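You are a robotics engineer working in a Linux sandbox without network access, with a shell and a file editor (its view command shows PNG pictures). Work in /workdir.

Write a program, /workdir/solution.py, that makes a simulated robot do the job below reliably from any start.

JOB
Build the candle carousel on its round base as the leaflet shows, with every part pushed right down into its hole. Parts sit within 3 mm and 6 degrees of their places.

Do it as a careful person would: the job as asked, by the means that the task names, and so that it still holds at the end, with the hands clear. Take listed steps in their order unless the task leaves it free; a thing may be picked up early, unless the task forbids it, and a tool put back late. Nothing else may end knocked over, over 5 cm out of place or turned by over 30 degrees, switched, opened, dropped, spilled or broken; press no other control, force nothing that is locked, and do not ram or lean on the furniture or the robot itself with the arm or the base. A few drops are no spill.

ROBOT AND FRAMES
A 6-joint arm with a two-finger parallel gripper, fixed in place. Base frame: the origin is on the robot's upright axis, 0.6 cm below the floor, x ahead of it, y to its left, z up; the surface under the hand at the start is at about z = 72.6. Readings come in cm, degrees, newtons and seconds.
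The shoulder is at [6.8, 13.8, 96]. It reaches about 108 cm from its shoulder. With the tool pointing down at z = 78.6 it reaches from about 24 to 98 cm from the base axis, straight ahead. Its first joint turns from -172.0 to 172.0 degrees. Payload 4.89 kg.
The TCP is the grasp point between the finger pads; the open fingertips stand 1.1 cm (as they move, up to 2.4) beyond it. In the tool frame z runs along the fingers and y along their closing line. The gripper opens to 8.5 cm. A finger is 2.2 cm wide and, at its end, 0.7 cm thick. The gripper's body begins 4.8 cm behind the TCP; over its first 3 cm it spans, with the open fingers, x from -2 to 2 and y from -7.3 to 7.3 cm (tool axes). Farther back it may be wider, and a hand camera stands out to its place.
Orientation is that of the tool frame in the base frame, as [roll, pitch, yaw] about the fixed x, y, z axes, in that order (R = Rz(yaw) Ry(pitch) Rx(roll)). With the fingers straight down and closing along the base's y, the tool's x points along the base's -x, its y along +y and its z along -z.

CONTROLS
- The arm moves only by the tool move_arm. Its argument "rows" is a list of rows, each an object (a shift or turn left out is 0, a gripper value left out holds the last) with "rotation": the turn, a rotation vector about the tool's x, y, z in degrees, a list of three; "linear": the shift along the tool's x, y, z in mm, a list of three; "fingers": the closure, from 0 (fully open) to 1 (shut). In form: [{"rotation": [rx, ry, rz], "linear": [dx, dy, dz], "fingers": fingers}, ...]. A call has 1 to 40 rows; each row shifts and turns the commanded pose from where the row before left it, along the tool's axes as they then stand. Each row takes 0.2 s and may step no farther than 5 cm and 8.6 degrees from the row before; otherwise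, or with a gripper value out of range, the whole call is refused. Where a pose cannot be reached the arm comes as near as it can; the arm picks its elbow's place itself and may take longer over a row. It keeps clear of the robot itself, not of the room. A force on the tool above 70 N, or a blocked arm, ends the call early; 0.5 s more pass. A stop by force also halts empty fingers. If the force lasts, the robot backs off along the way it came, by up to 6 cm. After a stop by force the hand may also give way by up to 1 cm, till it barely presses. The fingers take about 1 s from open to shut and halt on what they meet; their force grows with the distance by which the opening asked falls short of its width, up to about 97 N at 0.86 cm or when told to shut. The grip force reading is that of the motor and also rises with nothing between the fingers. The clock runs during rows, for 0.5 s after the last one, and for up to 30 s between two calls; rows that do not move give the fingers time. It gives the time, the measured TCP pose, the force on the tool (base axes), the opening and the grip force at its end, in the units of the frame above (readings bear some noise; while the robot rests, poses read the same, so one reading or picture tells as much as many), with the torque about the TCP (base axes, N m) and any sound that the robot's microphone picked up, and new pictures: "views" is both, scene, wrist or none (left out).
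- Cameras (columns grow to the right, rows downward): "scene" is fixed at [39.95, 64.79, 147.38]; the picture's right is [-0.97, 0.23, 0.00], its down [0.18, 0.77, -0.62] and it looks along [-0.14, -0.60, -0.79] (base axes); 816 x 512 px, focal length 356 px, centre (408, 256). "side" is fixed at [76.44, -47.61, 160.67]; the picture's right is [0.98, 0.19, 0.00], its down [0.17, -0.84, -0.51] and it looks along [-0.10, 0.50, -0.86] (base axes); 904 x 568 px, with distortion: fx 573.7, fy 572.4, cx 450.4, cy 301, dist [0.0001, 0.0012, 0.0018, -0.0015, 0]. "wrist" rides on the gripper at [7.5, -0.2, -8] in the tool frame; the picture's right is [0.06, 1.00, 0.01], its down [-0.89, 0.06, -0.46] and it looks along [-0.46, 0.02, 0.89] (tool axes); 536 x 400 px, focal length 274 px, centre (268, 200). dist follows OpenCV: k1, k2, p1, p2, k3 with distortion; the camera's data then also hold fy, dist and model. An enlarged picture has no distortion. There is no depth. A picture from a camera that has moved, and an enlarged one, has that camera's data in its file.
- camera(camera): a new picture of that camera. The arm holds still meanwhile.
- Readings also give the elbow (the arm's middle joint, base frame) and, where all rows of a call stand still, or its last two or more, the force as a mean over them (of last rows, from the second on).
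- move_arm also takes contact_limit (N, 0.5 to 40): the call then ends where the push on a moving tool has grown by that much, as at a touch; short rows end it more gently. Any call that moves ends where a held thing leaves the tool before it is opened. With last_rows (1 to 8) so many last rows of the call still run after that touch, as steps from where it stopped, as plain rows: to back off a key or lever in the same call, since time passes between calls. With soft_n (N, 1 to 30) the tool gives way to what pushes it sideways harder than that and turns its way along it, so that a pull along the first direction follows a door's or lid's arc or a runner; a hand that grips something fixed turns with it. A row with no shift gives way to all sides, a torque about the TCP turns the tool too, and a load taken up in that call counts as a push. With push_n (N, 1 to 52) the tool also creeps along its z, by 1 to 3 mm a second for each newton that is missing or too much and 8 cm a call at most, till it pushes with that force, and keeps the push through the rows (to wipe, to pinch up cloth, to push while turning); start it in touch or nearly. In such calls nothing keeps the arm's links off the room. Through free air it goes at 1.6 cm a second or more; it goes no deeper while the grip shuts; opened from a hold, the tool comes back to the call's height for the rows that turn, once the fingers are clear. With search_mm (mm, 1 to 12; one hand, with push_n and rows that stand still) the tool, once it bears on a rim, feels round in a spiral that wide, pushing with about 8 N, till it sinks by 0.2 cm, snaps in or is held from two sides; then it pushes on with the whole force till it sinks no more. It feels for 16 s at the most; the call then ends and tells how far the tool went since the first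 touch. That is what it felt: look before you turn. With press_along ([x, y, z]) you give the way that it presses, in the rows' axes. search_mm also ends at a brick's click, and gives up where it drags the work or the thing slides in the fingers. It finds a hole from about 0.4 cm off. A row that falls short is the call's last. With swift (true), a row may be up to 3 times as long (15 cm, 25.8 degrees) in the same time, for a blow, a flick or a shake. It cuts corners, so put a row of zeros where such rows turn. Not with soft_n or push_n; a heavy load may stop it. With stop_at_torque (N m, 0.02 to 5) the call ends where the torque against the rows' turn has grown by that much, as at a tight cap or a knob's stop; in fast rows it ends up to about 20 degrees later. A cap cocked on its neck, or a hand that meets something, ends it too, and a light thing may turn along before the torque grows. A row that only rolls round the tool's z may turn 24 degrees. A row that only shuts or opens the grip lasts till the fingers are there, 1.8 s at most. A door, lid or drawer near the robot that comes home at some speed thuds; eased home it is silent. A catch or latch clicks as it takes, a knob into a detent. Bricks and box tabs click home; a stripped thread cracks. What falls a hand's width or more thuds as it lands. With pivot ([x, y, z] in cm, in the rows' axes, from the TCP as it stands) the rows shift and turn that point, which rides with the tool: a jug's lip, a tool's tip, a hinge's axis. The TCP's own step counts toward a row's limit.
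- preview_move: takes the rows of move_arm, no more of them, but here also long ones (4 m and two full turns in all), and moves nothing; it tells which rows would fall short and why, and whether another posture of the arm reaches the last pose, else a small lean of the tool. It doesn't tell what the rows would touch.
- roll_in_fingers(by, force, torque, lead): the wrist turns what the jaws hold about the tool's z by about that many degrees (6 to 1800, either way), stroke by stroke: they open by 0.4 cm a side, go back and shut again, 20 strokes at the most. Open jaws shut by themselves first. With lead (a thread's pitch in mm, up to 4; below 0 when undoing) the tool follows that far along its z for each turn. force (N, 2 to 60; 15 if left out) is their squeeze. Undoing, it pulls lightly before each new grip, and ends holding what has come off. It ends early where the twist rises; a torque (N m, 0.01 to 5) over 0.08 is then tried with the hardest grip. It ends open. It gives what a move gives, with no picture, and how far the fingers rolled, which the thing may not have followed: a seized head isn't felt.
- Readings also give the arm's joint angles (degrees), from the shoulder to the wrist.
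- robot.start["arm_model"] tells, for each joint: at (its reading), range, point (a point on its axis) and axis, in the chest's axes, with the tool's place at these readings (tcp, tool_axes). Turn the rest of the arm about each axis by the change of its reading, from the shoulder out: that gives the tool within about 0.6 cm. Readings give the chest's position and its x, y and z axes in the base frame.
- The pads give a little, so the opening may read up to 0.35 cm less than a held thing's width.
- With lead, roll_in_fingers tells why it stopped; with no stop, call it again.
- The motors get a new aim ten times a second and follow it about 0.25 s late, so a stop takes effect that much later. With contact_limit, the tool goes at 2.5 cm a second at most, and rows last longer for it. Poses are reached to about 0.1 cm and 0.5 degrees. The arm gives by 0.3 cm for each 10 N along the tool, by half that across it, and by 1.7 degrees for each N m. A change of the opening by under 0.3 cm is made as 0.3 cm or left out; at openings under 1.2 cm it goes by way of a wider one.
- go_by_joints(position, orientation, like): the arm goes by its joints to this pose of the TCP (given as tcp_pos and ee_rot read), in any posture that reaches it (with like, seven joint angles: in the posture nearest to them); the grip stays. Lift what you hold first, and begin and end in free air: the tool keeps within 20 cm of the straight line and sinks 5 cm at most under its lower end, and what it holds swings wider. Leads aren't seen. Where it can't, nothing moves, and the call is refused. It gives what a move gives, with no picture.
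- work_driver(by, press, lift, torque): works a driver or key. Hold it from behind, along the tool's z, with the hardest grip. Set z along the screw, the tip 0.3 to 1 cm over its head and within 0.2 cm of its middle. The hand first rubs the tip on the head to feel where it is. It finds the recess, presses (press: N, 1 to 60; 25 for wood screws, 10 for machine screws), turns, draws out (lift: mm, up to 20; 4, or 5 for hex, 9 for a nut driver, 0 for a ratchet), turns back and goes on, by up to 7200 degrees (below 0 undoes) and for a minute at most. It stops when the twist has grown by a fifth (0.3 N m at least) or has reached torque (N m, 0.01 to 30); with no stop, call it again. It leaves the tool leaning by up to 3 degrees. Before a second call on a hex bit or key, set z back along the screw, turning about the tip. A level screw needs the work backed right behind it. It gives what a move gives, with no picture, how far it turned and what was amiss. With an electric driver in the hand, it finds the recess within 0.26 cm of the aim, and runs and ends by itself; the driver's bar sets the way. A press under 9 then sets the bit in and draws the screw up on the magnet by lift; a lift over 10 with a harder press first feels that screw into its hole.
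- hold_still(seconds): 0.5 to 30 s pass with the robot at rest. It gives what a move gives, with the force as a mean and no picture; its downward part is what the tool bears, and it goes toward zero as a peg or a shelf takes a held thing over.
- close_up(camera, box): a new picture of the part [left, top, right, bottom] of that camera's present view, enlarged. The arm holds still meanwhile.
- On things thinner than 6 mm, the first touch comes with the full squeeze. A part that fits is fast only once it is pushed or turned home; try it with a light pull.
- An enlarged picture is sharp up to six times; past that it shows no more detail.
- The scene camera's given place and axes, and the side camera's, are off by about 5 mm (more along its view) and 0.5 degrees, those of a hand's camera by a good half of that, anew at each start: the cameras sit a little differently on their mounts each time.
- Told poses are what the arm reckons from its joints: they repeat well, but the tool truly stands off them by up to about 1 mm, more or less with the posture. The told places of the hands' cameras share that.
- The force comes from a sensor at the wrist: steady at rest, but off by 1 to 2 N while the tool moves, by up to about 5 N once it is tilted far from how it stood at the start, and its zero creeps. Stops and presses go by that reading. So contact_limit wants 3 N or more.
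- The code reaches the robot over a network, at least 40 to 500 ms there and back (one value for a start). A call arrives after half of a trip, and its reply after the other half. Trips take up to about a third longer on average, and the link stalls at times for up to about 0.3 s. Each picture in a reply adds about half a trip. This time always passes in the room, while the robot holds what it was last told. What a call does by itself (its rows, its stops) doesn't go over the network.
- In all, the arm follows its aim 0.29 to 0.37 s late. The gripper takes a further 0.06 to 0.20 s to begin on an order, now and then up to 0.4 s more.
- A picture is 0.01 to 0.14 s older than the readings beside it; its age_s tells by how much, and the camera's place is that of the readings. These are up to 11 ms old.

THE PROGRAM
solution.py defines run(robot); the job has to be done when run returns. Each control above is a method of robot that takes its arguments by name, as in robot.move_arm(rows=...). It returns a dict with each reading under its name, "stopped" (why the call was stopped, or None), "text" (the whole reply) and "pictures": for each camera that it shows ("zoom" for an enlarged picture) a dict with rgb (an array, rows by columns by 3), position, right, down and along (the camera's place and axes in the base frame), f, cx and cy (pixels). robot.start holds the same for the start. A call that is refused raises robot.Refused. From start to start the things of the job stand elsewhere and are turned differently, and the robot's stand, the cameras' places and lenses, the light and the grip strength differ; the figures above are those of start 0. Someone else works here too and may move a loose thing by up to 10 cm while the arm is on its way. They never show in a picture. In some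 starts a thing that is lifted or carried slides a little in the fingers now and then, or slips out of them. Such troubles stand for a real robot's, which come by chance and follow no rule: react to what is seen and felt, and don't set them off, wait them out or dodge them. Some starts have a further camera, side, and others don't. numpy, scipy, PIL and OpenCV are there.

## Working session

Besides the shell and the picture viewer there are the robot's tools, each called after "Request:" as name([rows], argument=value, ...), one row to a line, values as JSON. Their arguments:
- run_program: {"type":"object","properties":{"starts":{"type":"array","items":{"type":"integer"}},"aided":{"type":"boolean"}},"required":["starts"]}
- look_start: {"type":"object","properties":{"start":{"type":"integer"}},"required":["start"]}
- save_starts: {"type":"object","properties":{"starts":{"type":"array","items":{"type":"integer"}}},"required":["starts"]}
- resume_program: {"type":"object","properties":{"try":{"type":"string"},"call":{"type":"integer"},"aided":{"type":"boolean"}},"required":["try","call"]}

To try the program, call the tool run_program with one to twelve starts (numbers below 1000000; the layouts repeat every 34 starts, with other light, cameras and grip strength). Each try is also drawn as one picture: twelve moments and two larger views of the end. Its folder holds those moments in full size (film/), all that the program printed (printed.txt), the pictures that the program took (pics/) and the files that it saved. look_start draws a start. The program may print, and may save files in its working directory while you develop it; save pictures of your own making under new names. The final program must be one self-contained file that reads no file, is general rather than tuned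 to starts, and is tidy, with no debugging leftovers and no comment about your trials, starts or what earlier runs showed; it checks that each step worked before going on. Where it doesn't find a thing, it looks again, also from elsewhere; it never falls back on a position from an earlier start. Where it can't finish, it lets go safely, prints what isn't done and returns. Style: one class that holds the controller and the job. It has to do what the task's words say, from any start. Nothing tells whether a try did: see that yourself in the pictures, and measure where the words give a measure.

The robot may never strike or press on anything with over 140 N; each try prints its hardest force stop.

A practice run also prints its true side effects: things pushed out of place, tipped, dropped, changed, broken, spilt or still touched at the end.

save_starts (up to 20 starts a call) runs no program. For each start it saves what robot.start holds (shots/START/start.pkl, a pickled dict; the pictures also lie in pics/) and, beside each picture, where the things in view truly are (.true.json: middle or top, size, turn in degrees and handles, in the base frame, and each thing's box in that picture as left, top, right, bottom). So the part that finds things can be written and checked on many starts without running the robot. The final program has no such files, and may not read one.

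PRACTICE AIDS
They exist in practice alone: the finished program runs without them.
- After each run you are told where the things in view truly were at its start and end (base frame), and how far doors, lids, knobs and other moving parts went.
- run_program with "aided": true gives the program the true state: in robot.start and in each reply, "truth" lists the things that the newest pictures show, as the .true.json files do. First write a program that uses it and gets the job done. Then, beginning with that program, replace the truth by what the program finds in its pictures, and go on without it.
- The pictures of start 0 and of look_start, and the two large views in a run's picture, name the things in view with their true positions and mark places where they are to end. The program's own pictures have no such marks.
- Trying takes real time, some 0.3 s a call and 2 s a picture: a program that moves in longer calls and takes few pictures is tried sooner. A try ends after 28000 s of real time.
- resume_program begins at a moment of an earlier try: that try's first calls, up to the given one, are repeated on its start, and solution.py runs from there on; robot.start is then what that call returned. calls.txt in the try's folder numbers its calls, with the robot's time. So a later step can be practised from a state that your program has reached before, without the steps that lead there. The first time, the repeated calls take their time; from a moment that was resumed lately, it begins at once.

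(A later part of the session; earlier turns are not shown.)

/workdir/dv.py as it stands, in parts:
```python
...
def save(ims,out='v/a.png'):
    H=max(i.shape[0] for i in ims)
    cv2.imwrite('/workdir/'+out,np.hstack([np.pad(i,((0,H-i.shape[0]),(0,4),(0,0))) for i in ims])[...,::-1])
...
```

Request:
run_program(starts=[7030,7031,7032,7033,7034,7036,7037,7038,7063,7041], aided=false)

```text
start 7030: the program ran to its end; ended at 1301 s after 664 calls; force stops 0; side effects: none; picture: runs/052_start7030/film.png
truly, at the start (base frame, cm): carousel turntable middle [87.5, 8.1, 83.0], turned 79.0 degrees; small turned tree middle [48.3, 15.4, 75.9], turned 168.0 degrees; small turned tree middle [52.6, 28.3, 75.9], turned 16.0 degrees; small turned tree middle [52.2, 3.1, 75.1], turned -148.0 degrees; turned pillar middle [87.7, -1.9, 81.0], turned 56.0 degrees; turned pillar middle [92.9, 1.4, 81.0], turned 25.0 degrees; turned pillar middle [90.6, -6.4, 81.0], turned -15.0 degrees; turned pillar middle [95.7, -3.1, 81.0], turned 177.0 degrees; carousel cross middle [73.9, -10.6, 73.5], turned -35.0 degrees; thin candle middle [47.7, 24.1, 76.9], turned -125.0 degrees; thin candle middle [53.4, 24.9, 76.9], turned -44.0 degrees; thin candle middle [65.2, 34.9, 76.9], turned -135.0 degrees; thin candle middle [70.9, 36.0, 76.9], turned -85.0 degrees; vane hub middle [61.4, -0.2, 75.0], turned -140.0 degrees; wooden vane middle [38.6, 27.3, 73.2], turned -58.0 degrees; wooden vane middle [46.9, 33.8, 75.2], turned 122.0 degrees
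truly, at the end (base frame, cm): carousel turntable middle [70.0, 16.9, 83.6], turned 63.0 degrees; small turned tree middle [72.7, 15.5, 78.2], turned 162.0 degrees; small turned tree middle [67.4, 15.2, 78.2], turned 112.0 degrees; small turned tree middle [69.8, 19.9, 78.2], turned -93.0 degrees; turned pillar middle [63.6, 18.3, 81.0], turned 77.0 degrees; turned pillar middle [71.4, 23.3, 81.0], turned 16.0 degrees; turned pillar middle [68.5, 10.4, 81.0], turned 25.0 degrees; turned pillar middle [76.4, 15.3, 81.0], turned -139.0 degrees; carousel cross middle [70.0, 16.8, 87.6], turned -13.0 degrees; thin candle middle [65.3, 24.2, 78.6], turned 62.0 degrees; thin candle middle [74.6, 9.5, 78.6], turned -27.0 degrees; thin candle middle [77.3, 21.5, 78.6], turned -49.0 degrees; thin candle middle [62.6, 12.2, 78.6], turned -94.0 degrees; vane hub middle [70.0, 16.8, 93.6], turned -118.0 degrees; wooden vane middle [63.9, 16.7, 94.2], turned -178.0 degrees; wooden vane middle [66.9, 22.0, 94.2], turned 121.0 degrees
The carousel is built.

start 7031: the program ran to its end; ended at 1437 s after 746 calls; force stops 0; side effects: none; picture: runs/052_start7031/film.png
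truly, at the start (base frame, cm): carousel turntable middle [80.2, 13.1, 83.8], turned -14.0 degrees; small turned tree middle [51.9, 33.8, 76.5], turned -58.0 degrees; small turned tree middle [53.7, 5.9, 76.5], turned 32.0 degrees; small turned tree middle [44.8, 5.9, 75.6], turned 67.0 degrees; turned pillar middle [81.2, 2.9, 81.8], turned 110.0 degrees; turned pillar middle [86.2, 6.6, 81.8], turned -146.0 degrees; turned pillar middle [84.5, -1.5, 81.8], turned -1.0 degrees; turned pillar middle [89.5, 2.2, 81.8], turned -122.0 degrees; carousel cross middle [66.9, -8.1, 74.0], turned 38.0 degrees; thin candle middle [39.5, 24.7, 77.5], turned 179.0 degrees; thin candle middle [43.9, 27.9, 77.5], turned -11.0 degrees; thin candle middle [56.7, 37.4, 77.5], turned 29.0 degrees; thin candle middle [62.6, 38.2, 77.5], turned -47.0 degrees; vane hub middle [34.2, 23.0, 75.6], turned -75.0 degrees; wooden vane middle [28.8, 29.9, 73.7], turned 92.0 degrees; wooden vane middle [42.8, 39.9, 74.2], turned 52.0 degrees
truly, at the end (base frame, cm): carousel turntable middle [61.5, 20.9, 84.4], turned 68.0 degrees; small turned tree middle [61.1, 24.0, 78.8], turned -92.0 degrees; small turned tree middle [64.5, 19.6, 78.8], turned 53.0 degrees; small turned tree middle [59.0, 18.9, 78.8], turned -134.0 degrees; turned pillar middle [62.6, 27.6, 81.8], turned 126.0 degrees; turned pillar middle [54.8, 21.9, 81.8], turned -158.0 degrees; turned pillar middle [68.2, 19.8, 81.8], turned 72.0 degrees; turned pillar middle [60.6, 14.1, 81.8], turned 76.0 degrees; carousel cross middle [61.5, 20.9, 88.6], turned 81.0 degrees; thin candle middle [54.4, 15.5, 79.3], turned -32.0 degrees; thin candle middle [66.9, 13.6, 79.3], turned -23.0 degrees; thin candle middle [68.7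, 26.2, 79.3], turned -70.0 degrees; thin candle middle [56.2, 28.1, 79.3], turned -48.0 degrees; vane hub middle [61.6, 20.9, 94.7], turned -51.0 degrees; wooden vane middle [59.4, 15.0, 95.3], turned -111.0 degrees; wooden vane middle [65.5, 16.0, 95.3], turned -51.0 degrees
the vane isn't where it was
The carousel is built.

start 7032: the program ran to its end; ended at 1317 s after 681 calls; force stops 0; side effects: none; picture: runs/052_start7032/film.png
truly, at the start (base frame, cm): carousel turntable middle [69.7, 16.8, 83.3], turned 134.0 degrees; small turned tree middle [33.7, 21.9, 76.6], turned 127.0 degrees; small turned tree middle [27.2, 23.3, 75.7], turned -54.0 degrees; small turned tree middle [42.7, 36.3, 76.6], turned 54.0 degrees; turned pillar middle [75.9, 10.3, 81.8], turned 28.0 degrees; turned pillar middle [80.5, 14.5, 81.8], turned -91.0 degrees; turned pillar middle [79.6, 6.3, 81.8], turned 120.0 degrees; turned pillar middle [84.2, 10.5, 81.8], turned -162.0 degrees; carousel cross middle [64.2, 1.2, 74.1], turned 116.0 degrees; thin candle middle [32.3, 27.6, 77.5], turned -75.0 degrees; thin candle middle [36.3, 31.2, 77.5], turned -160.0 degrees; thin candle middle [48.1, 42.0, 77.5], turned -30.0 degrees; thin candle middle [52.1, 45.7, 77.5], turned 113.0 degrees; vane hub middle [42.9, 8.3, 75.7], turned -67.0 degrees; wooden vane middle [23.9, 35.2, 75.8], turned 132.0 degrees; wooden vane middle [28.2, 39.1, 75.8], turned 132.0 degrees
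truly, at the end (base frame, cm): carousel turntable middle [54.5, 26.0, 84.4], turned -168.0 degrees; small turned tree middle [57.4, 25.0, 78.9], turned 111.0 degrees; small turned tree middle [52.1, 23.9, 78.9], turned 116.0 degrees; small turned tree middle [53.8, 29.1, 78.9], turned 34.0 degrees; turned pillar middle [54.8, 32.8, 81.8], turned 120.0 degrees; turned pillar middle [47.8, 26.4, 81.8], turned -100.0 degrees; turned pillar middle [61.2, 25.7, 81.8], turned 133.0 degrees; turned pillar middle [54.2, 19.3, 81.8], turned -122.0 degrees; carousel cross middle [54.5, 26.1, 88.6], turned 177.0 degrees; thin candle middle [60.5, 19.5, 79.3], turned 142.0 degrees; thin candle middle [47.9, 20.1, 79.3], turned -44.0 degrees; thin candle middle [61.1, 32.0, 79.3], turned 133.0 degrees; thin candle middle [48.5, 32.6, 79.3], turned 77.0 degrees; vane hub middle [54.5, 26.0, 94.7], turned -49.0 degrees; wooden vane middle [52.4, 20.1, 95.3], turned -109.0 degrees; wooden vane middle [58.6, 21.4, 95.3], turned -49.0 degrees
The carousel is built.

start 7033: the program ran to its end; ended at 1284 s after 681 calls; force stops 0; side effects: none; picture: runs/052_start7033/film.png
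truly, at the start (base frame, cm): carousel turntable middle [84.6, 12.9, 82.8], turned -143.0 degrees; small turned tree middle [50.9, 4.9, 73.0], turned -55.0 degrees; small turned tree middle [41.2, 20.1, 74.9], turned -166.0 degrees; small turned tree middle [56.0, 34.1, 75.8], turned -105.0 degrees; turned pillar middle [84.9, 3.0, 80.8], turned -57.0 degrees; turned pillar middle [90.1, 6.3, 80.8], turned -69.0 degrees; turned pillar middle [87.8, -1.5, 80.8], turned 118.0 degrees; turned pillar middle [93.0, 1.8, 80.8], turned -3.0 degrees; carousel cross middle [69.9, -6.5, 73.3], turned -148.0 degrees; thin candle middle [45.7, 26.6, 76.7], turned -19.0 degrees; thin candle middle [50.2, 29.5, 76.7], turned 166.0 degrees; thin candle middle [63.2, 37.9, 76.7], turned -49.0 degrees; thin candle middle [67.7, 40.8, 76.7], turned 176.0 degrees; vane hub middle [58.9, 1.3, 74.8], turned 76.0 degrees; wooden vane middle [30.3, 38.7, 73.3], turned -37.0 degrees; wooden vane middle [43.7, 38.4, 75.0], turned 123.0 degrees
truly, at the end (base frame, cm): carousel turntable middle [67.0, 21.6, 83.4], turned -56.0 degrees; small turned tree middle [64.4, 19.8, 78.0], turned -173.0 degrees; small turned tree middle [69.7, 20.2, 78.0], turned 80.0 degrees; small turned tree middle [66.7, 24.6, 78.0], turned -154.0 degrees; turned pillar middle [60.5, 23.0, 80.8], turned -69.0 degrees; turned pillar middle [68.4, 28.0, 80.8], turned -70.0 degrees; turned pillar middle [65.6, 15.1, 80.8], turned -27.0 degrees; turned pillar middle [73.4, 20.2, 80.8], turned -35.0 degrees; carousel cross middle [67.0, 21.6, 87.4], turned -102.0 degrees; thin candle middle [62.2, 28.9, 78.4], turned 31.0 degrees; thin candle middle [71.7, 14.3, 78.4], turned -156.0 degrees; thin candle middle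 [74.3, 26.3, 78.4], turned -162.0 degrees; thin candle middle [59.6, 16.8, 78.4], turned -90.0 degrees; vane hub middle [67.0, 21.6, 93.5], turned 125.0 degrees; wooden vane middle [70.5, 16.5, 94.0], turned -55.0 degrees; wooden vane middle [73.1, 22.0, 94.0], turned 5.0 degrees
The carousel is built.

start 7034: the program ran to its end; ended at 1354 s after 659 calls; force stops 0; side effects: none; picture: runs/052_start7034/film.png
truly, at the start (base frame, cm): carousel turntable middle [78.5, 25.8, 82.7], turned -105.0 degrees; small turned tree middle [51.5, 16.7, 75.7], turned 132.0 degrees; small turned tree middle [42.9, 39.5, 75.7], turned 115.0 degrees; small turned tree middle [47.7, 10.3, 74.8], turned 164.0 degrees; turned pillar middle [81.9, 16.5, 80.7], turned -151.0 degrees; turned pillar middle [85.7, 21.2, 80.7], turned -160.0 degrees; turned pillar middle [86.0, 13.2, 80.7], turned -39.0 degrees; turned pillar middle [89.8, 17.9, 80.7], turned -177.0 degrees; carousel cross middle [73.1, 4.7, 73.2], turned 84.0 degrees; thin candle middle [37.6, 26.9, 76.6], turned -37.0 degrees; thin candle middle [40.9, 31.0, 76.6], turned 60.0 degrees; thin candle middle [48.7, 44.2, 76.6], turned -153.0 degrees; thin candle middle [54.1, 47.1, 76.6], turned -126.0 degrees; vane hub middle [58.6, 7.0, 74.8], turned -127.0 degrees; wooden vane middle [26.1, 27.7, 72.9], turned -24.0 degrees; wooden vane middle [32.1, 37.4, 74.9], turned 141.0 degrees
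truly, at the end (base frame, cm): carousel turntable middle [59.2, 28.7, 83.3], turned -161.0 degrees; small turned tree middle [62.2, 28.1, 77.9], turned -162.0 degrees; small turned tree middle [57.1, 26.3, 77.9], turned 26.0 degrees; small turned tree middle [58.2, 31.6, 77.9], turned -29.0 degrees; turned pillar middle [65.7, 29.3, 80.7], turned 162.0 degrees; turned pillar middle [58.5, 35.2, 80.7], turned -172.0 degrees; turned pillar middle [52.6, 28.0, 80.7], turned 1.0 degrees; turned pillar middle [59.8, 22.2, 80.7], turned 86.0 degrees; carousel cross middle [59.2, 28.7, 87.3], turned 95.0 degrees; thin candle middle [65.9, 23.1, 78.3], turned -177.0 degrees; thin candle middle [64.7, 35.4, 78.3], turned 179.0 degrees; thin candle middle [53.7, 22.0, 78.3], turned -173.0 degrees; thin candle middle [52.5, 34.1, 78.3], turned -145.0 degrees; vane hub middle [59.2, 28.7, 93.3], turned -90.0 degrees; wooden vane middle [59.2, 22.6, 93.8], turned -90.0 degrees; wooden vane middle [53.9, 31.7, 93.8], turned 150.0 degrees
The carousel is built.

start 7036: the program ran to its end; ended at 1366 s after 761 calls; force stops 0; side effects: none; picture: runs/052_start7036/film.png
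truly, at the start (base frame, cm): carousel turntable middle [92.1, 24.6, 83.5], turned 89.0 degrees; small turned tree middle [64.6, 6.7, 75.6], turned -131.0 degrees; small turned tree middle [61.6, 20.7, 76.5], turned 179.0 degrees; small turned tree middle [66.0, 16.4, 76.5], turned 56.0 degrees; turned pillar middle [94.8, 15.0, 81.6], turned -20.0 degrees; turned pillar middle [98.9, 19.5, 81.6], turned -43.0 degrees; turned pillar middle [98.6, 11.4, 81.6], turned 120.0 degrees; turned pillar middle [104.4, 14.1, 81.6], turned -76.0 degrees; carousel cross middle [84.4, 3.7, 74.0], turned 61.0 degrees; thin candle middle [51.3, 28.7, 77.4], turned 151.0 degrees; thin candle middle [54.2, 35.2, 77.4], turned 167.0 degrees; thin candle middle [65.6, 43.7, 77.4], turned -145.0 degrees; thin candle middle [67.9, 49.4, 77.4], turned 155.0 degrees; vane hub middle [71.0, 7.1, 75.6], turned -80.0 degrees; wooden vane middle [42.6, 28.1, 73.6], turned -55.0 degrees; wooden vane middle [46.6, 39.6, 75.7], turned 137.0 degrees
truly, at the end (base frame, cm): carousel turntable middle [73.0, 28.8, 84.1], turned 77.0 degrees; small turned tree middle [70.9, 26.5, 78.7], turned -119.0 degrees; small turned tree middle [72.1, 31.8, 78.7], turned 75.0 degrees; small turned tree middle [76.1, 28.1, 78.7], turned 162.0 degrees; turned pillar middle [72.9, 35.4, 81.6], turned -25.0 degrees; turned pillar middle [79.6, 29.0, 81.6], turned 21.0 degrees; turned pillar middle [66.5, 28.6, 81.6], turned 95.0 degrees; turned pillar middle [73.2, 22.3, 81.6], turned -17.0 degrees; carousel cross middle [73.1, 28.8, 88.1], turned 2.0 degrees; thin candle middle [66.7, 34.8, 79.2], turned 162.0 degrees; thin candle middle [67.1, 22.5, 79.2], turned 105.0 degrees; thin candle middle [79.0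, 35.1, 79.2], turned 129.0 degrees; thin candle middle [79.3, 22.9, 79.2], turned 130.0 degrees; vane hub middle [73.0, 28.8, 94.1], turned -42.0 degrees; wooden vane middle [71.8, 22.9, 94.6], turned -102.0 degrees; wooden vane middle [78.8, 30.7, 94.7], turned 18.0 degrees
the fingers didn't get the cross
The carousel is built.

start 7037: the program ran to its end; ended at 1295 s after 687 calls; force stops 0; side effects: none; picture: runs/052_start7037/film.png
truly, at the start (base frame, cm): carousel turntable middle [78.6, 42.3, 83.5], turned -33.0 degrees; small turned tree middle [40.7, 48.3, 76.6], turned 19.0 degrees; small turned tree middle [39.9, 32.4, 76.6], turned 70.0 degrees; small turned tree middle [53.1, 22.3, 75.7], turned 23.0 degrees; turned pillar middle [82.8, 33.6, 81.5], turned 117.0 degrees; turned pillar middle [86.1, 38.6, 81.5], turned -50.0 degrees; turned pillar middle [87.2, 30.8, 81.5], turned -126.0 degrees; turned pillar middle [90.4, 35.8, 81.5], turned 13.0 degrees; carousel cross middle [73.7, 19.8, 74.2], turned 85.0 degrees; thin candle middle [38.6, 38.8, 77.5], turned 13.0 degrees; thin candle middle [41.4, 43.2, 77.5], turned 33.0 degrees; thin candle middle [48.3, 53.8, 77.5], turned 135.0 degrees; thin candle middle [52.4, 60.2, 77.5], turned -68.0 degrees; vane hub middle [44.8, 28.9, 75.7], turned 0.0 degrees; wooden vane middle [29.0, 43.8, 75.8], turned 147.0 degrees; wooden vane middle [32.0, 48.4, 75.8], turned 147.0 degrees
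truly, at the end (base frame, cm): carousel turntable middle [59.4, 42.9, 84.0], turned -33.0 degrees; small turned tree middle [57.7, 40.4, 78.8], turned 115.0 degrees; small turned tree middle [58.0, 45.6, 78.8], turned 74.0 degrees; small turned tree middle [62.4, 42.7, 78.8], turned 116.0 degrees; turned pillar middle [65.7, 44.2, 81.5], turned 48.0 degrees; turned pillar middle [58.0, 49.1, 81.5], turned -67.0 degrees; turned pillar middle [60.7, 36.6, 81.6], turned -92.0 degrees; turned pillar middle [53.1, 41.5, 81.5], turned -15.0 degrees; carousel cross middle [59.3, 42.9, 88.0], turned 102.0 degrees; thin candle middle [52.2, 47.4, 79.2], turned 62.0 degrees; thin candle middle [66.5, 38.3, 79.2], turned 27.0 degrees; thin candle middle [63.9, 50.0, 79.2], turned 129.0 degrees; thin candle middle [54.8, 35.7, 79.2], turned 19.0 degrees; vane hub middle [59.4, 42.9, 93.8], turned -32.0 degrees; wooden vane middle [59.6, 48.8, 94.3], turned 88.0 degrees; wooden vane middle [54.3, 46.1, 94.3], turned 148.0 degrees
The carousel is built.

start 7038: the program ran to its end; ended at 1291 s after 665 calls; force stops 0; side effects: none; picture: runs/052_start7038/film.png
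truly, at the start (base frame, cm): carousel turntable middle [87.0, -4.5, 83.5], turned -84.0 degrees; small turned tree middle [57.7, -10.7, 76.4], turned -114.0 degrees; small turned tree middle [51.7, -7.4, 75.5], turned -85.0 degrees; small turned tree middle [59.4, 20.6, 76.4], turned 138.0 degrees; turned pillar middle [87.1, -14.4, 81.5], turned -59.0 degrees; turned pillar middle [92.3, -11.2, 81.5], turned 90.0 degrees; turned pillar middle [89.9, -18.9, 81.5], turned -59.0 degrees; turned pillar middle [95.1, -15.8, 81.5], turned 125.0 degrees; carousel cross middle [72.3, -22.8, 73.9], turned 36.0 degrees; thin candle middle [48.7, 10.1, 77.3], turned 103.0 degrees; thin candle middle [53.2, 12.9, 77.3], turned -16.0 degrees; thin candle middle [64.7, 22.5, 77.3], turned 4.0 degrees; thin candle middle [70.9, 23.7, 77.3], turned 76.0 degrees; vane hub middle [63.9, -10.9, 75.5], turned 132.0 degrees; wooden vane middle [40.7, 13.9, 74.1], turned -72.0 degrees; wooden vane middle [37.1, 27.9, 74.4], turned 153.0 degrees
truly, at the end (base frame, cm): carousel turntable middle [69.7, 4.5, 84.0], turned -60.0 degrees; small turned tree middle [69.7, 7.5, 78.6], turned -105.0 degrees; small turned tree middle [72.4, 2.9, 78.6], turned -54.0 degrees; small turned tree middle [67.1, 2.9, 78.6], turned -132.0 degrees; turned pillar middle [76.1, 3.0, 81.5], turned -113.0 degrees; turned pillar middle [71.3, 10.9, 81.5], turned 75.0 degrees; turned pillar middle [68.2, -1.9, 81.5], turned -14.0 degrees; turned pillar middle [63.3, 6.0, 81.5], turned 120.0 degrees; carousel cross middle [69.8, 4.5, 88.0], turned 76.0 degrees; thin candle middle [65.1, 11.9, 79.1], turned 160.0 degrees; thin candle middle [77.1, 9.0, 79.1], turned 105.0 degrees; thin candle middle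 [74.3, -2.9, 79.1], turned -20.0 degrees; thin candle middle [62.4, 0.0, 79.1], turned 88.0 degrees; vane hub middle [69.8, 4.5, 94.0], turned 119.0 degrees; wooden vane middle [66.6, -0.7, 94.6], turned -121.0 degrees; wooden vane middle [63.7, 4.6, 94.6], turned 179.0 degrees
The carousel is built.

start 7063: the program ran to its end; ended at 2067 s after 1251 calls; force stops 0; side effects: none; picture: runs/052_start7063/film.png
truly, at the start (base frame, cm): carousel turntable middle [91.2, 29.0, 83.1], turned -109.0 degrees; small turned tree middle [42.2, 35.5, 75.2], turned 29.0 degrees; small turned tree middle [60.7, 40.3, 76.1], turned 2.0 degrees; small turned tree middle [59.1, 21.9, 76.1], turned 3.0 degrees; turned pillar middle [93.1, 19.3, 81.1], turned -68.0 degrees; turned pillar middle [97.6, 23.3, 81.1], turned -95.0 degrees; turned pillar middle [96.7, 15.3, 81.1], turned -108.0 degrees; turned pillar middle [101.2, 19.4, 81.1], turned 137.0 degrees; carousel cross middle [80.8, 7.7, 73.6], turned 158.0 degrees; thin candle middle [50.3, 38.4, 77.0], turned -115.0 degrees; thin candle middle [54.8, 39.6, 77.0], turned 174.0 degrees; thin candle middle [66.2, 49.9, 77.0], turned -22.0 degrees; thin candle middle [70.7, 51.1, 77.0], turned -123.0 degrees; vane hub middle [68.9, 17.3, 75.2], turned 24.0 degrees; wooden vane middle [33.7, 47.5, 74.4], turned -38.0 degrees; wooden vane middle [47.0, 47.2, 75.3], turned 132.0 degrees
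truly, at the end (base frame, cm): carousel turntable middle [72.6, 34.5, 83.7], turned -49.0 degrees; small turned tree middle [72.0, 37.5, 78.3], turned 165.0 degrees; small turned tree middle [75.5, 33.5, 78.3], turned 14.0 degrees; small turned tree middle [70.3, 32.5, 78.3], turned 161.0 degrees; turned pillar middle [72.9, 41.1, 81.1], turned -69.0 degrees; turned pillar middle [66.0, 34.8, 81.1], turned -126.0 degrees; turned pillar middle [79.1, 34.2, 81.1], turned -35.0 degrees; turned pillar middle [72.3, 28.0, 81.1], turned -163.0 degrees; carousel cross middle [72.6, 34.6, 87.7], turned -2.0 degrees; thin candle middle [66.2, 28.7, 78.7], turned -157.0 degrees; thin candle middle [78.4, 28.2, 78.7], turned -112.0 degrees; thin candle middle [66.7, 40.9, 78.7], turned -92.0 degrees; thin candle middle [79.0, 40.4, 78.7], turned 146.0 degrees; vane hub middle [72.7, 34.6, 93.7], turned 10.0 degrees; wooden vane middle [70.6, 28.9, 94.3], turned -110.0 degrees; wooden vane middle [74.7, 40.3, 94.1], turned 70.0 degrees
the tree slipped out of the fingers
the cross slipped out of the fingers
the vane slipped out of the fingers
the vane isn't where it was
the vane slipped out of the fingers
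the vane isn't seen in the fingers
The carousel is built.

start 7041: the program ran to its end; ended at 2870 s after 1293 calls; force stops 0; side effects: none; picture: runs/052_start7041/film.png
truly, at the start (base frame, cm): carousel turntable middle [81.5, 31.2, 83.3], turned 10.0 degrees; small turned tree middle [47.4, 26.2, 77.5], turned -165.0 degrees; small turned tree middle [58.7, 20.9, 76.6], turned -89.0 degrees; small turned tree middle [44.3, 22.3, 75.8], turned -130.0 degrees; turned pillar middle [84.3, 22.1, 81.4], turned -41.0 degrees; turned pillar middle [88.2, 26.5, 81.4], turned -137.0 degrees; turned pillar middle [88.1, 18.8, 81.4], turned 23.0 degrees; turned pillar middle [92.0, 23.1, 81.4], turned 122.0 degrees; carousel cross middle [75.6, 11.5, 74.2], turned 34.0 degrees; thin candle middle [41.3, 35.7, 77.5], turned 46.0 degrees; thin candle middle [46.9, 34.8, 77.5], turned -114.0 degrees; thin candle middle [57.2, 46.8, 77.5], turned 38.0 degrees; thin candle middle [57.0, 54.2, 77.5], turned 167.0 degrees; vane hub middle [55.9, 12.9, 75.4], turned -137.0 degrees; wooden vane middle [33.9, 39.8, 75.8], turned 139.0 degrees; wooden vane middle [37.4, 43.9, 75.8], turned 139.0 degrees
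truly, at the end (base frame, cm): carousel turntable middle [63.0, 34.5, 83.9], turned 79.0 degrees; small turned tree middle [65.9, 33.9, 78.7], turned 26.0 degrees; small turned tree middle [62.1, 37.3, 78.7], turned 153.0 degrees; small turned tree middle [61.1, 32.2, 78.7], turned 163.0 degrees; turned pillar middle [69.3, 34.9, 81.4], turned -107.0 degrees; turned pillar middle [62.6, 40.8, 81.4], turned -148.0 degrees; turned pillar middle [63.4, 28.2, 81.4], turned -127.0 degrees; turned pillar middle [56.8, 34.1, 81.4], turned 112.0 degrees; carousel cross middle [63.0, 34.5, 87.7], turned 94.0 degrees; thin candle middle [57.6, 28.3, 79.1], turned -38.0 degrees; thin candle middle [56.8, 39.9, 79.1], turned -110.0 degrees; thin candle middle [68.5, 40.7, 79.1], turned -33.0 degrees; thin candle middle [69.3, 29.0, 79.1], turned 5.0 degrees; vane hub middle [63.0, 34.5, 93.4], turned -101.0 degrees; wooden vane middle [64.1, 40.2, 93.9], turned 79.0 degrees; wooden vane middle [61.9, 28.8, 94.0], turned -101.0 degrees
the vane slipped out of the fingers
the vane isn't where it was
the fingers didn't get the vane
the fingers didn't get the vane
the fingers didn't get the vane
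there is no clear way to the vane
the vane isn't seen in the fingers
The carousel is built.
```

```bash
cd /workdir; md5sum solution.py; wc solution.py; ls runs | tail -14; ls runs/052_start7063 runs/052_start7063/film
```

```text
af1e253637b8a8fda2a9d6534e061185  solution.py
  2034  13591 111156 solution.py
051_start7025
051_start7026
051_start7027
051_start7028
052_start7030
052_start7031
052_start7032
052_start7033
052_start7034
052_start7036
052_start7037
052_start7038
052_start7041
052_start7063
runs/052_start7063:
calls.txt
film
film.png
pics
printed.txt
solution.py

runs/052_start7063/film:
00_0s.png
01_53s.png
02_126s.png
03_213s.png
04_332s.png
05_468s.png
06_729s.png
07_960s.png
08_1189s.png
09_1462s.png
10_1709s.png
11_2067s.png
```

View /workdir/runs/052_start7063/film.png

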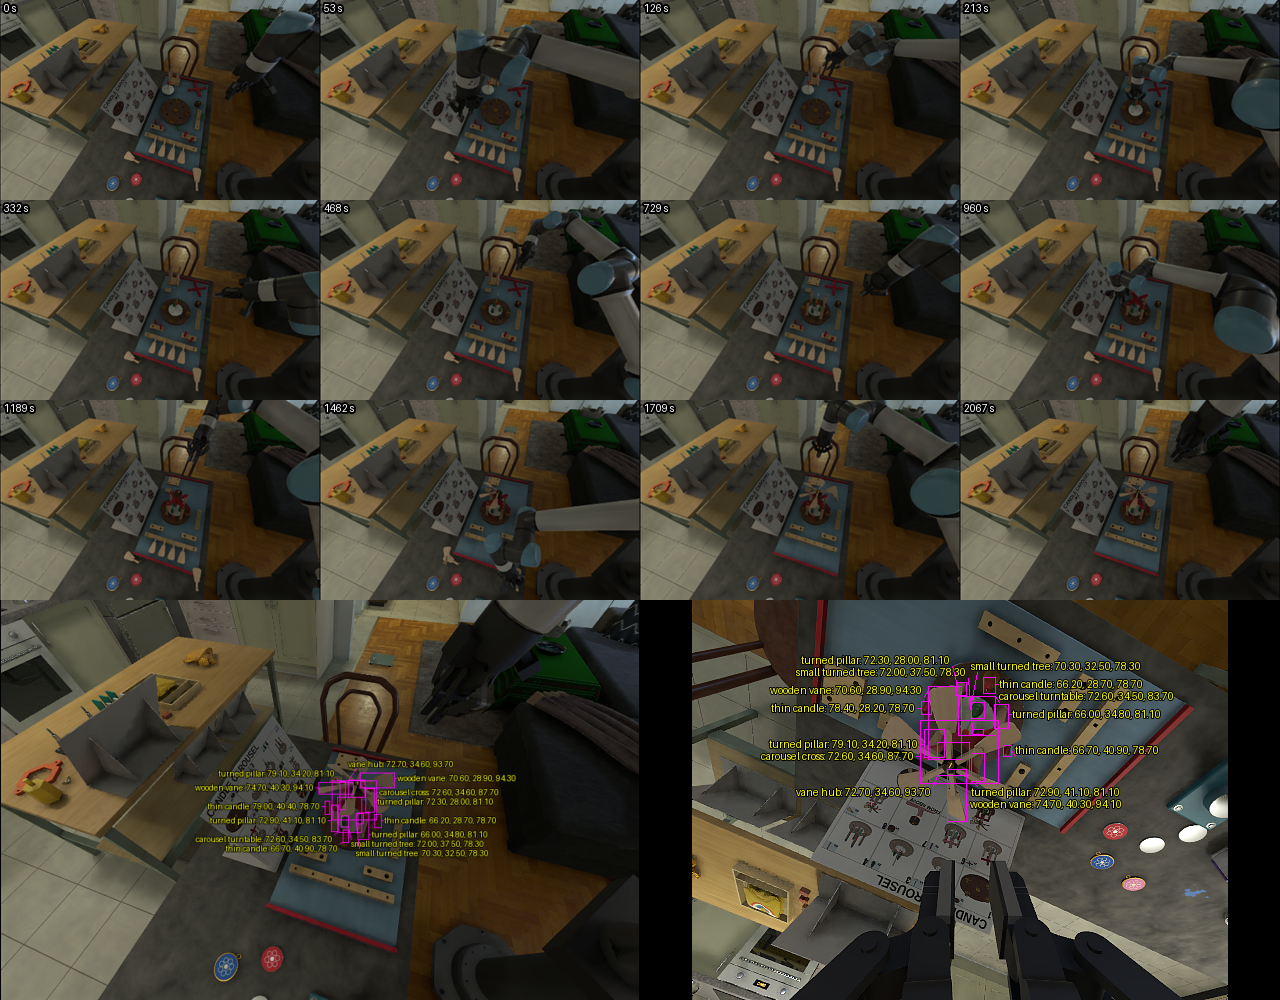

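```bash
cd /workdir; for d in runs/052_*; do echo $d $(ls $d/pics | grep png | wc -l) $(ls $d/pics | grep png | tail -4); done; cat runs/052_start7063/printed.txt
```

```text
runs/052_start7030 168 711_zoom.png 714_zoom.png 717_zoom.png 721_zoom.png
runs/052_start7031 193 795_zoom.png 798_zoom.png 801_zoom.png 805_zoom.png
runs/052_start7032 168 728_zoom.png 731_zoom.png 734_zoom.png 737_zoom.png
runs/052_start7033 170 725_zoom.png 728_zoom.png 731_zoom.png 734_zoom.png
runs/052_start7034 166 708_zoom.png 711_zoom.png 714_zoom.png 717_zoom.png
runs/052_start7036 197 810_zoom.png 813_zoom.png 816_zoom.png 819_zoom.png
runs/052_start7037 166 732_zoom.png 735_zoom.png 738_zoom.png 742_zoom.png
runs/052_start7038 165 711_zoom.png 714_zoom.png 717_zoom.png 721_zoom.png
runs/052_start7041 349 989_zoom.png 992_zoom.png 995_zoom.png 998_zoom.png
runs/052_start7063 345 967_zoom.png 972_zoom.png 975_zoom.png 977_zoom.png
the tree slipped out of the fingers
the cross slipped out of the fingers
the vane slipped out of the fingers
the vane isn't where it was
the vane slipped out of the fingers
the vane isn't seen in the fingers
The carousel is built.
```

```bash
cd /workdir; cat > /tmp/endsheet.py <<'E'
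import sys,glob,os
from PIL import Image, ImageDraw
dirs=sys.argv[2:]
W=400;H=300;N=4
sheet=Image.new('RGB',(W*N,H*len(dirs)))
for r,d in enumerate(dirs):
    fs=sorted(glob.glob(d+'/pics/*.png'),key=lambda p:int(os.path.basename(p).split('_')[0]))[-N:]
    for c,f in enumerate(fs):
        im=Image.open(f).convert('RGB'); im.thumbnail((W,H))
        ImageDraw.Draw(im).text((3,3),d[-4:]+' '+os.path.basename(f),fill=(255,255,0))
        sheet.paste(im,(c*W,r*H))
sheet.save(sys.argv[1])
E
python3 /tmp/endsheet.py /tmp/e1.png runs/052_start7063 runs/052_start7041 runs/052_start7030 runs/052_start7031
```

```text
(no output)
```

View /tmp/e1.png

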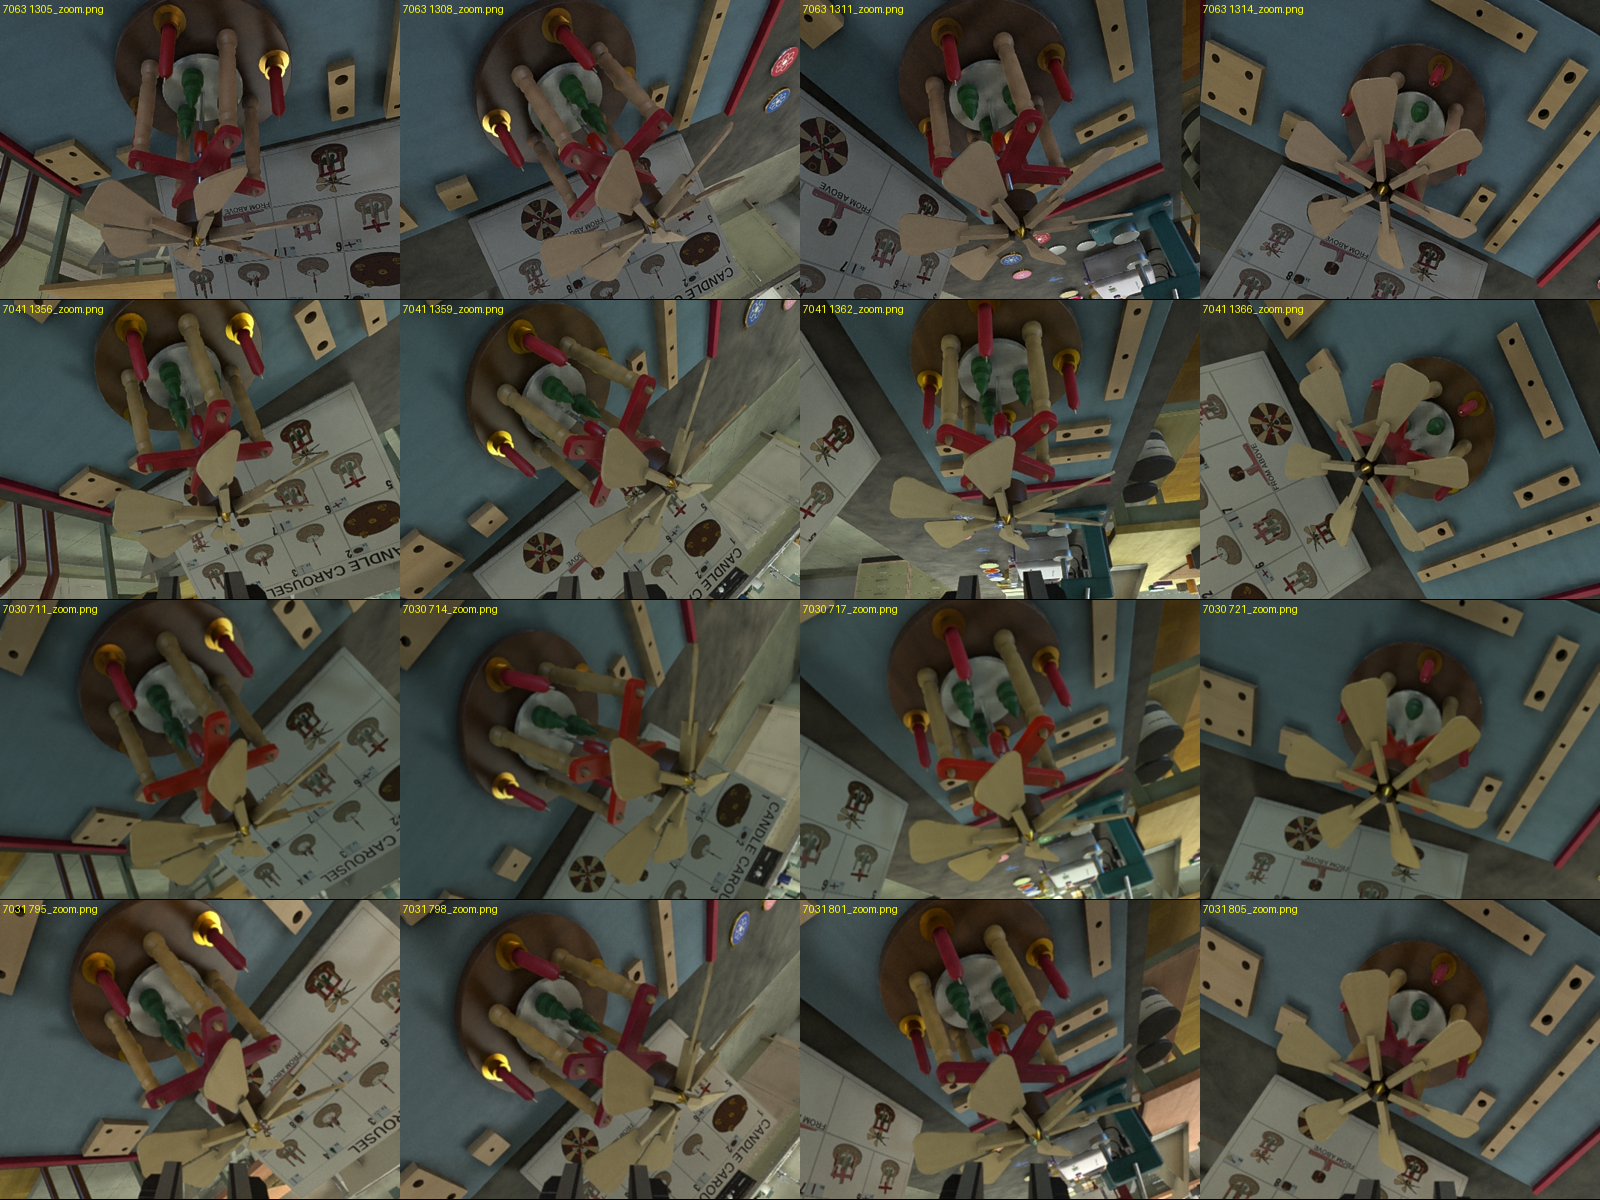

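```bash
cd /workdir; sed -i 's/W=400;H=300;N=4/W=480;H=360;N=3/' /tmp/endsheet.py; python3 /tmp/endsheet.py /tmp/e2.png runs/052_start7032 runs/052_start7033 runs/052_start7034; python3 /tmp/endsheet.py /tmp/e3.png runs/052_start7036 runs/052_start7037 runs/052_start7038
```

```text
(no output)
```

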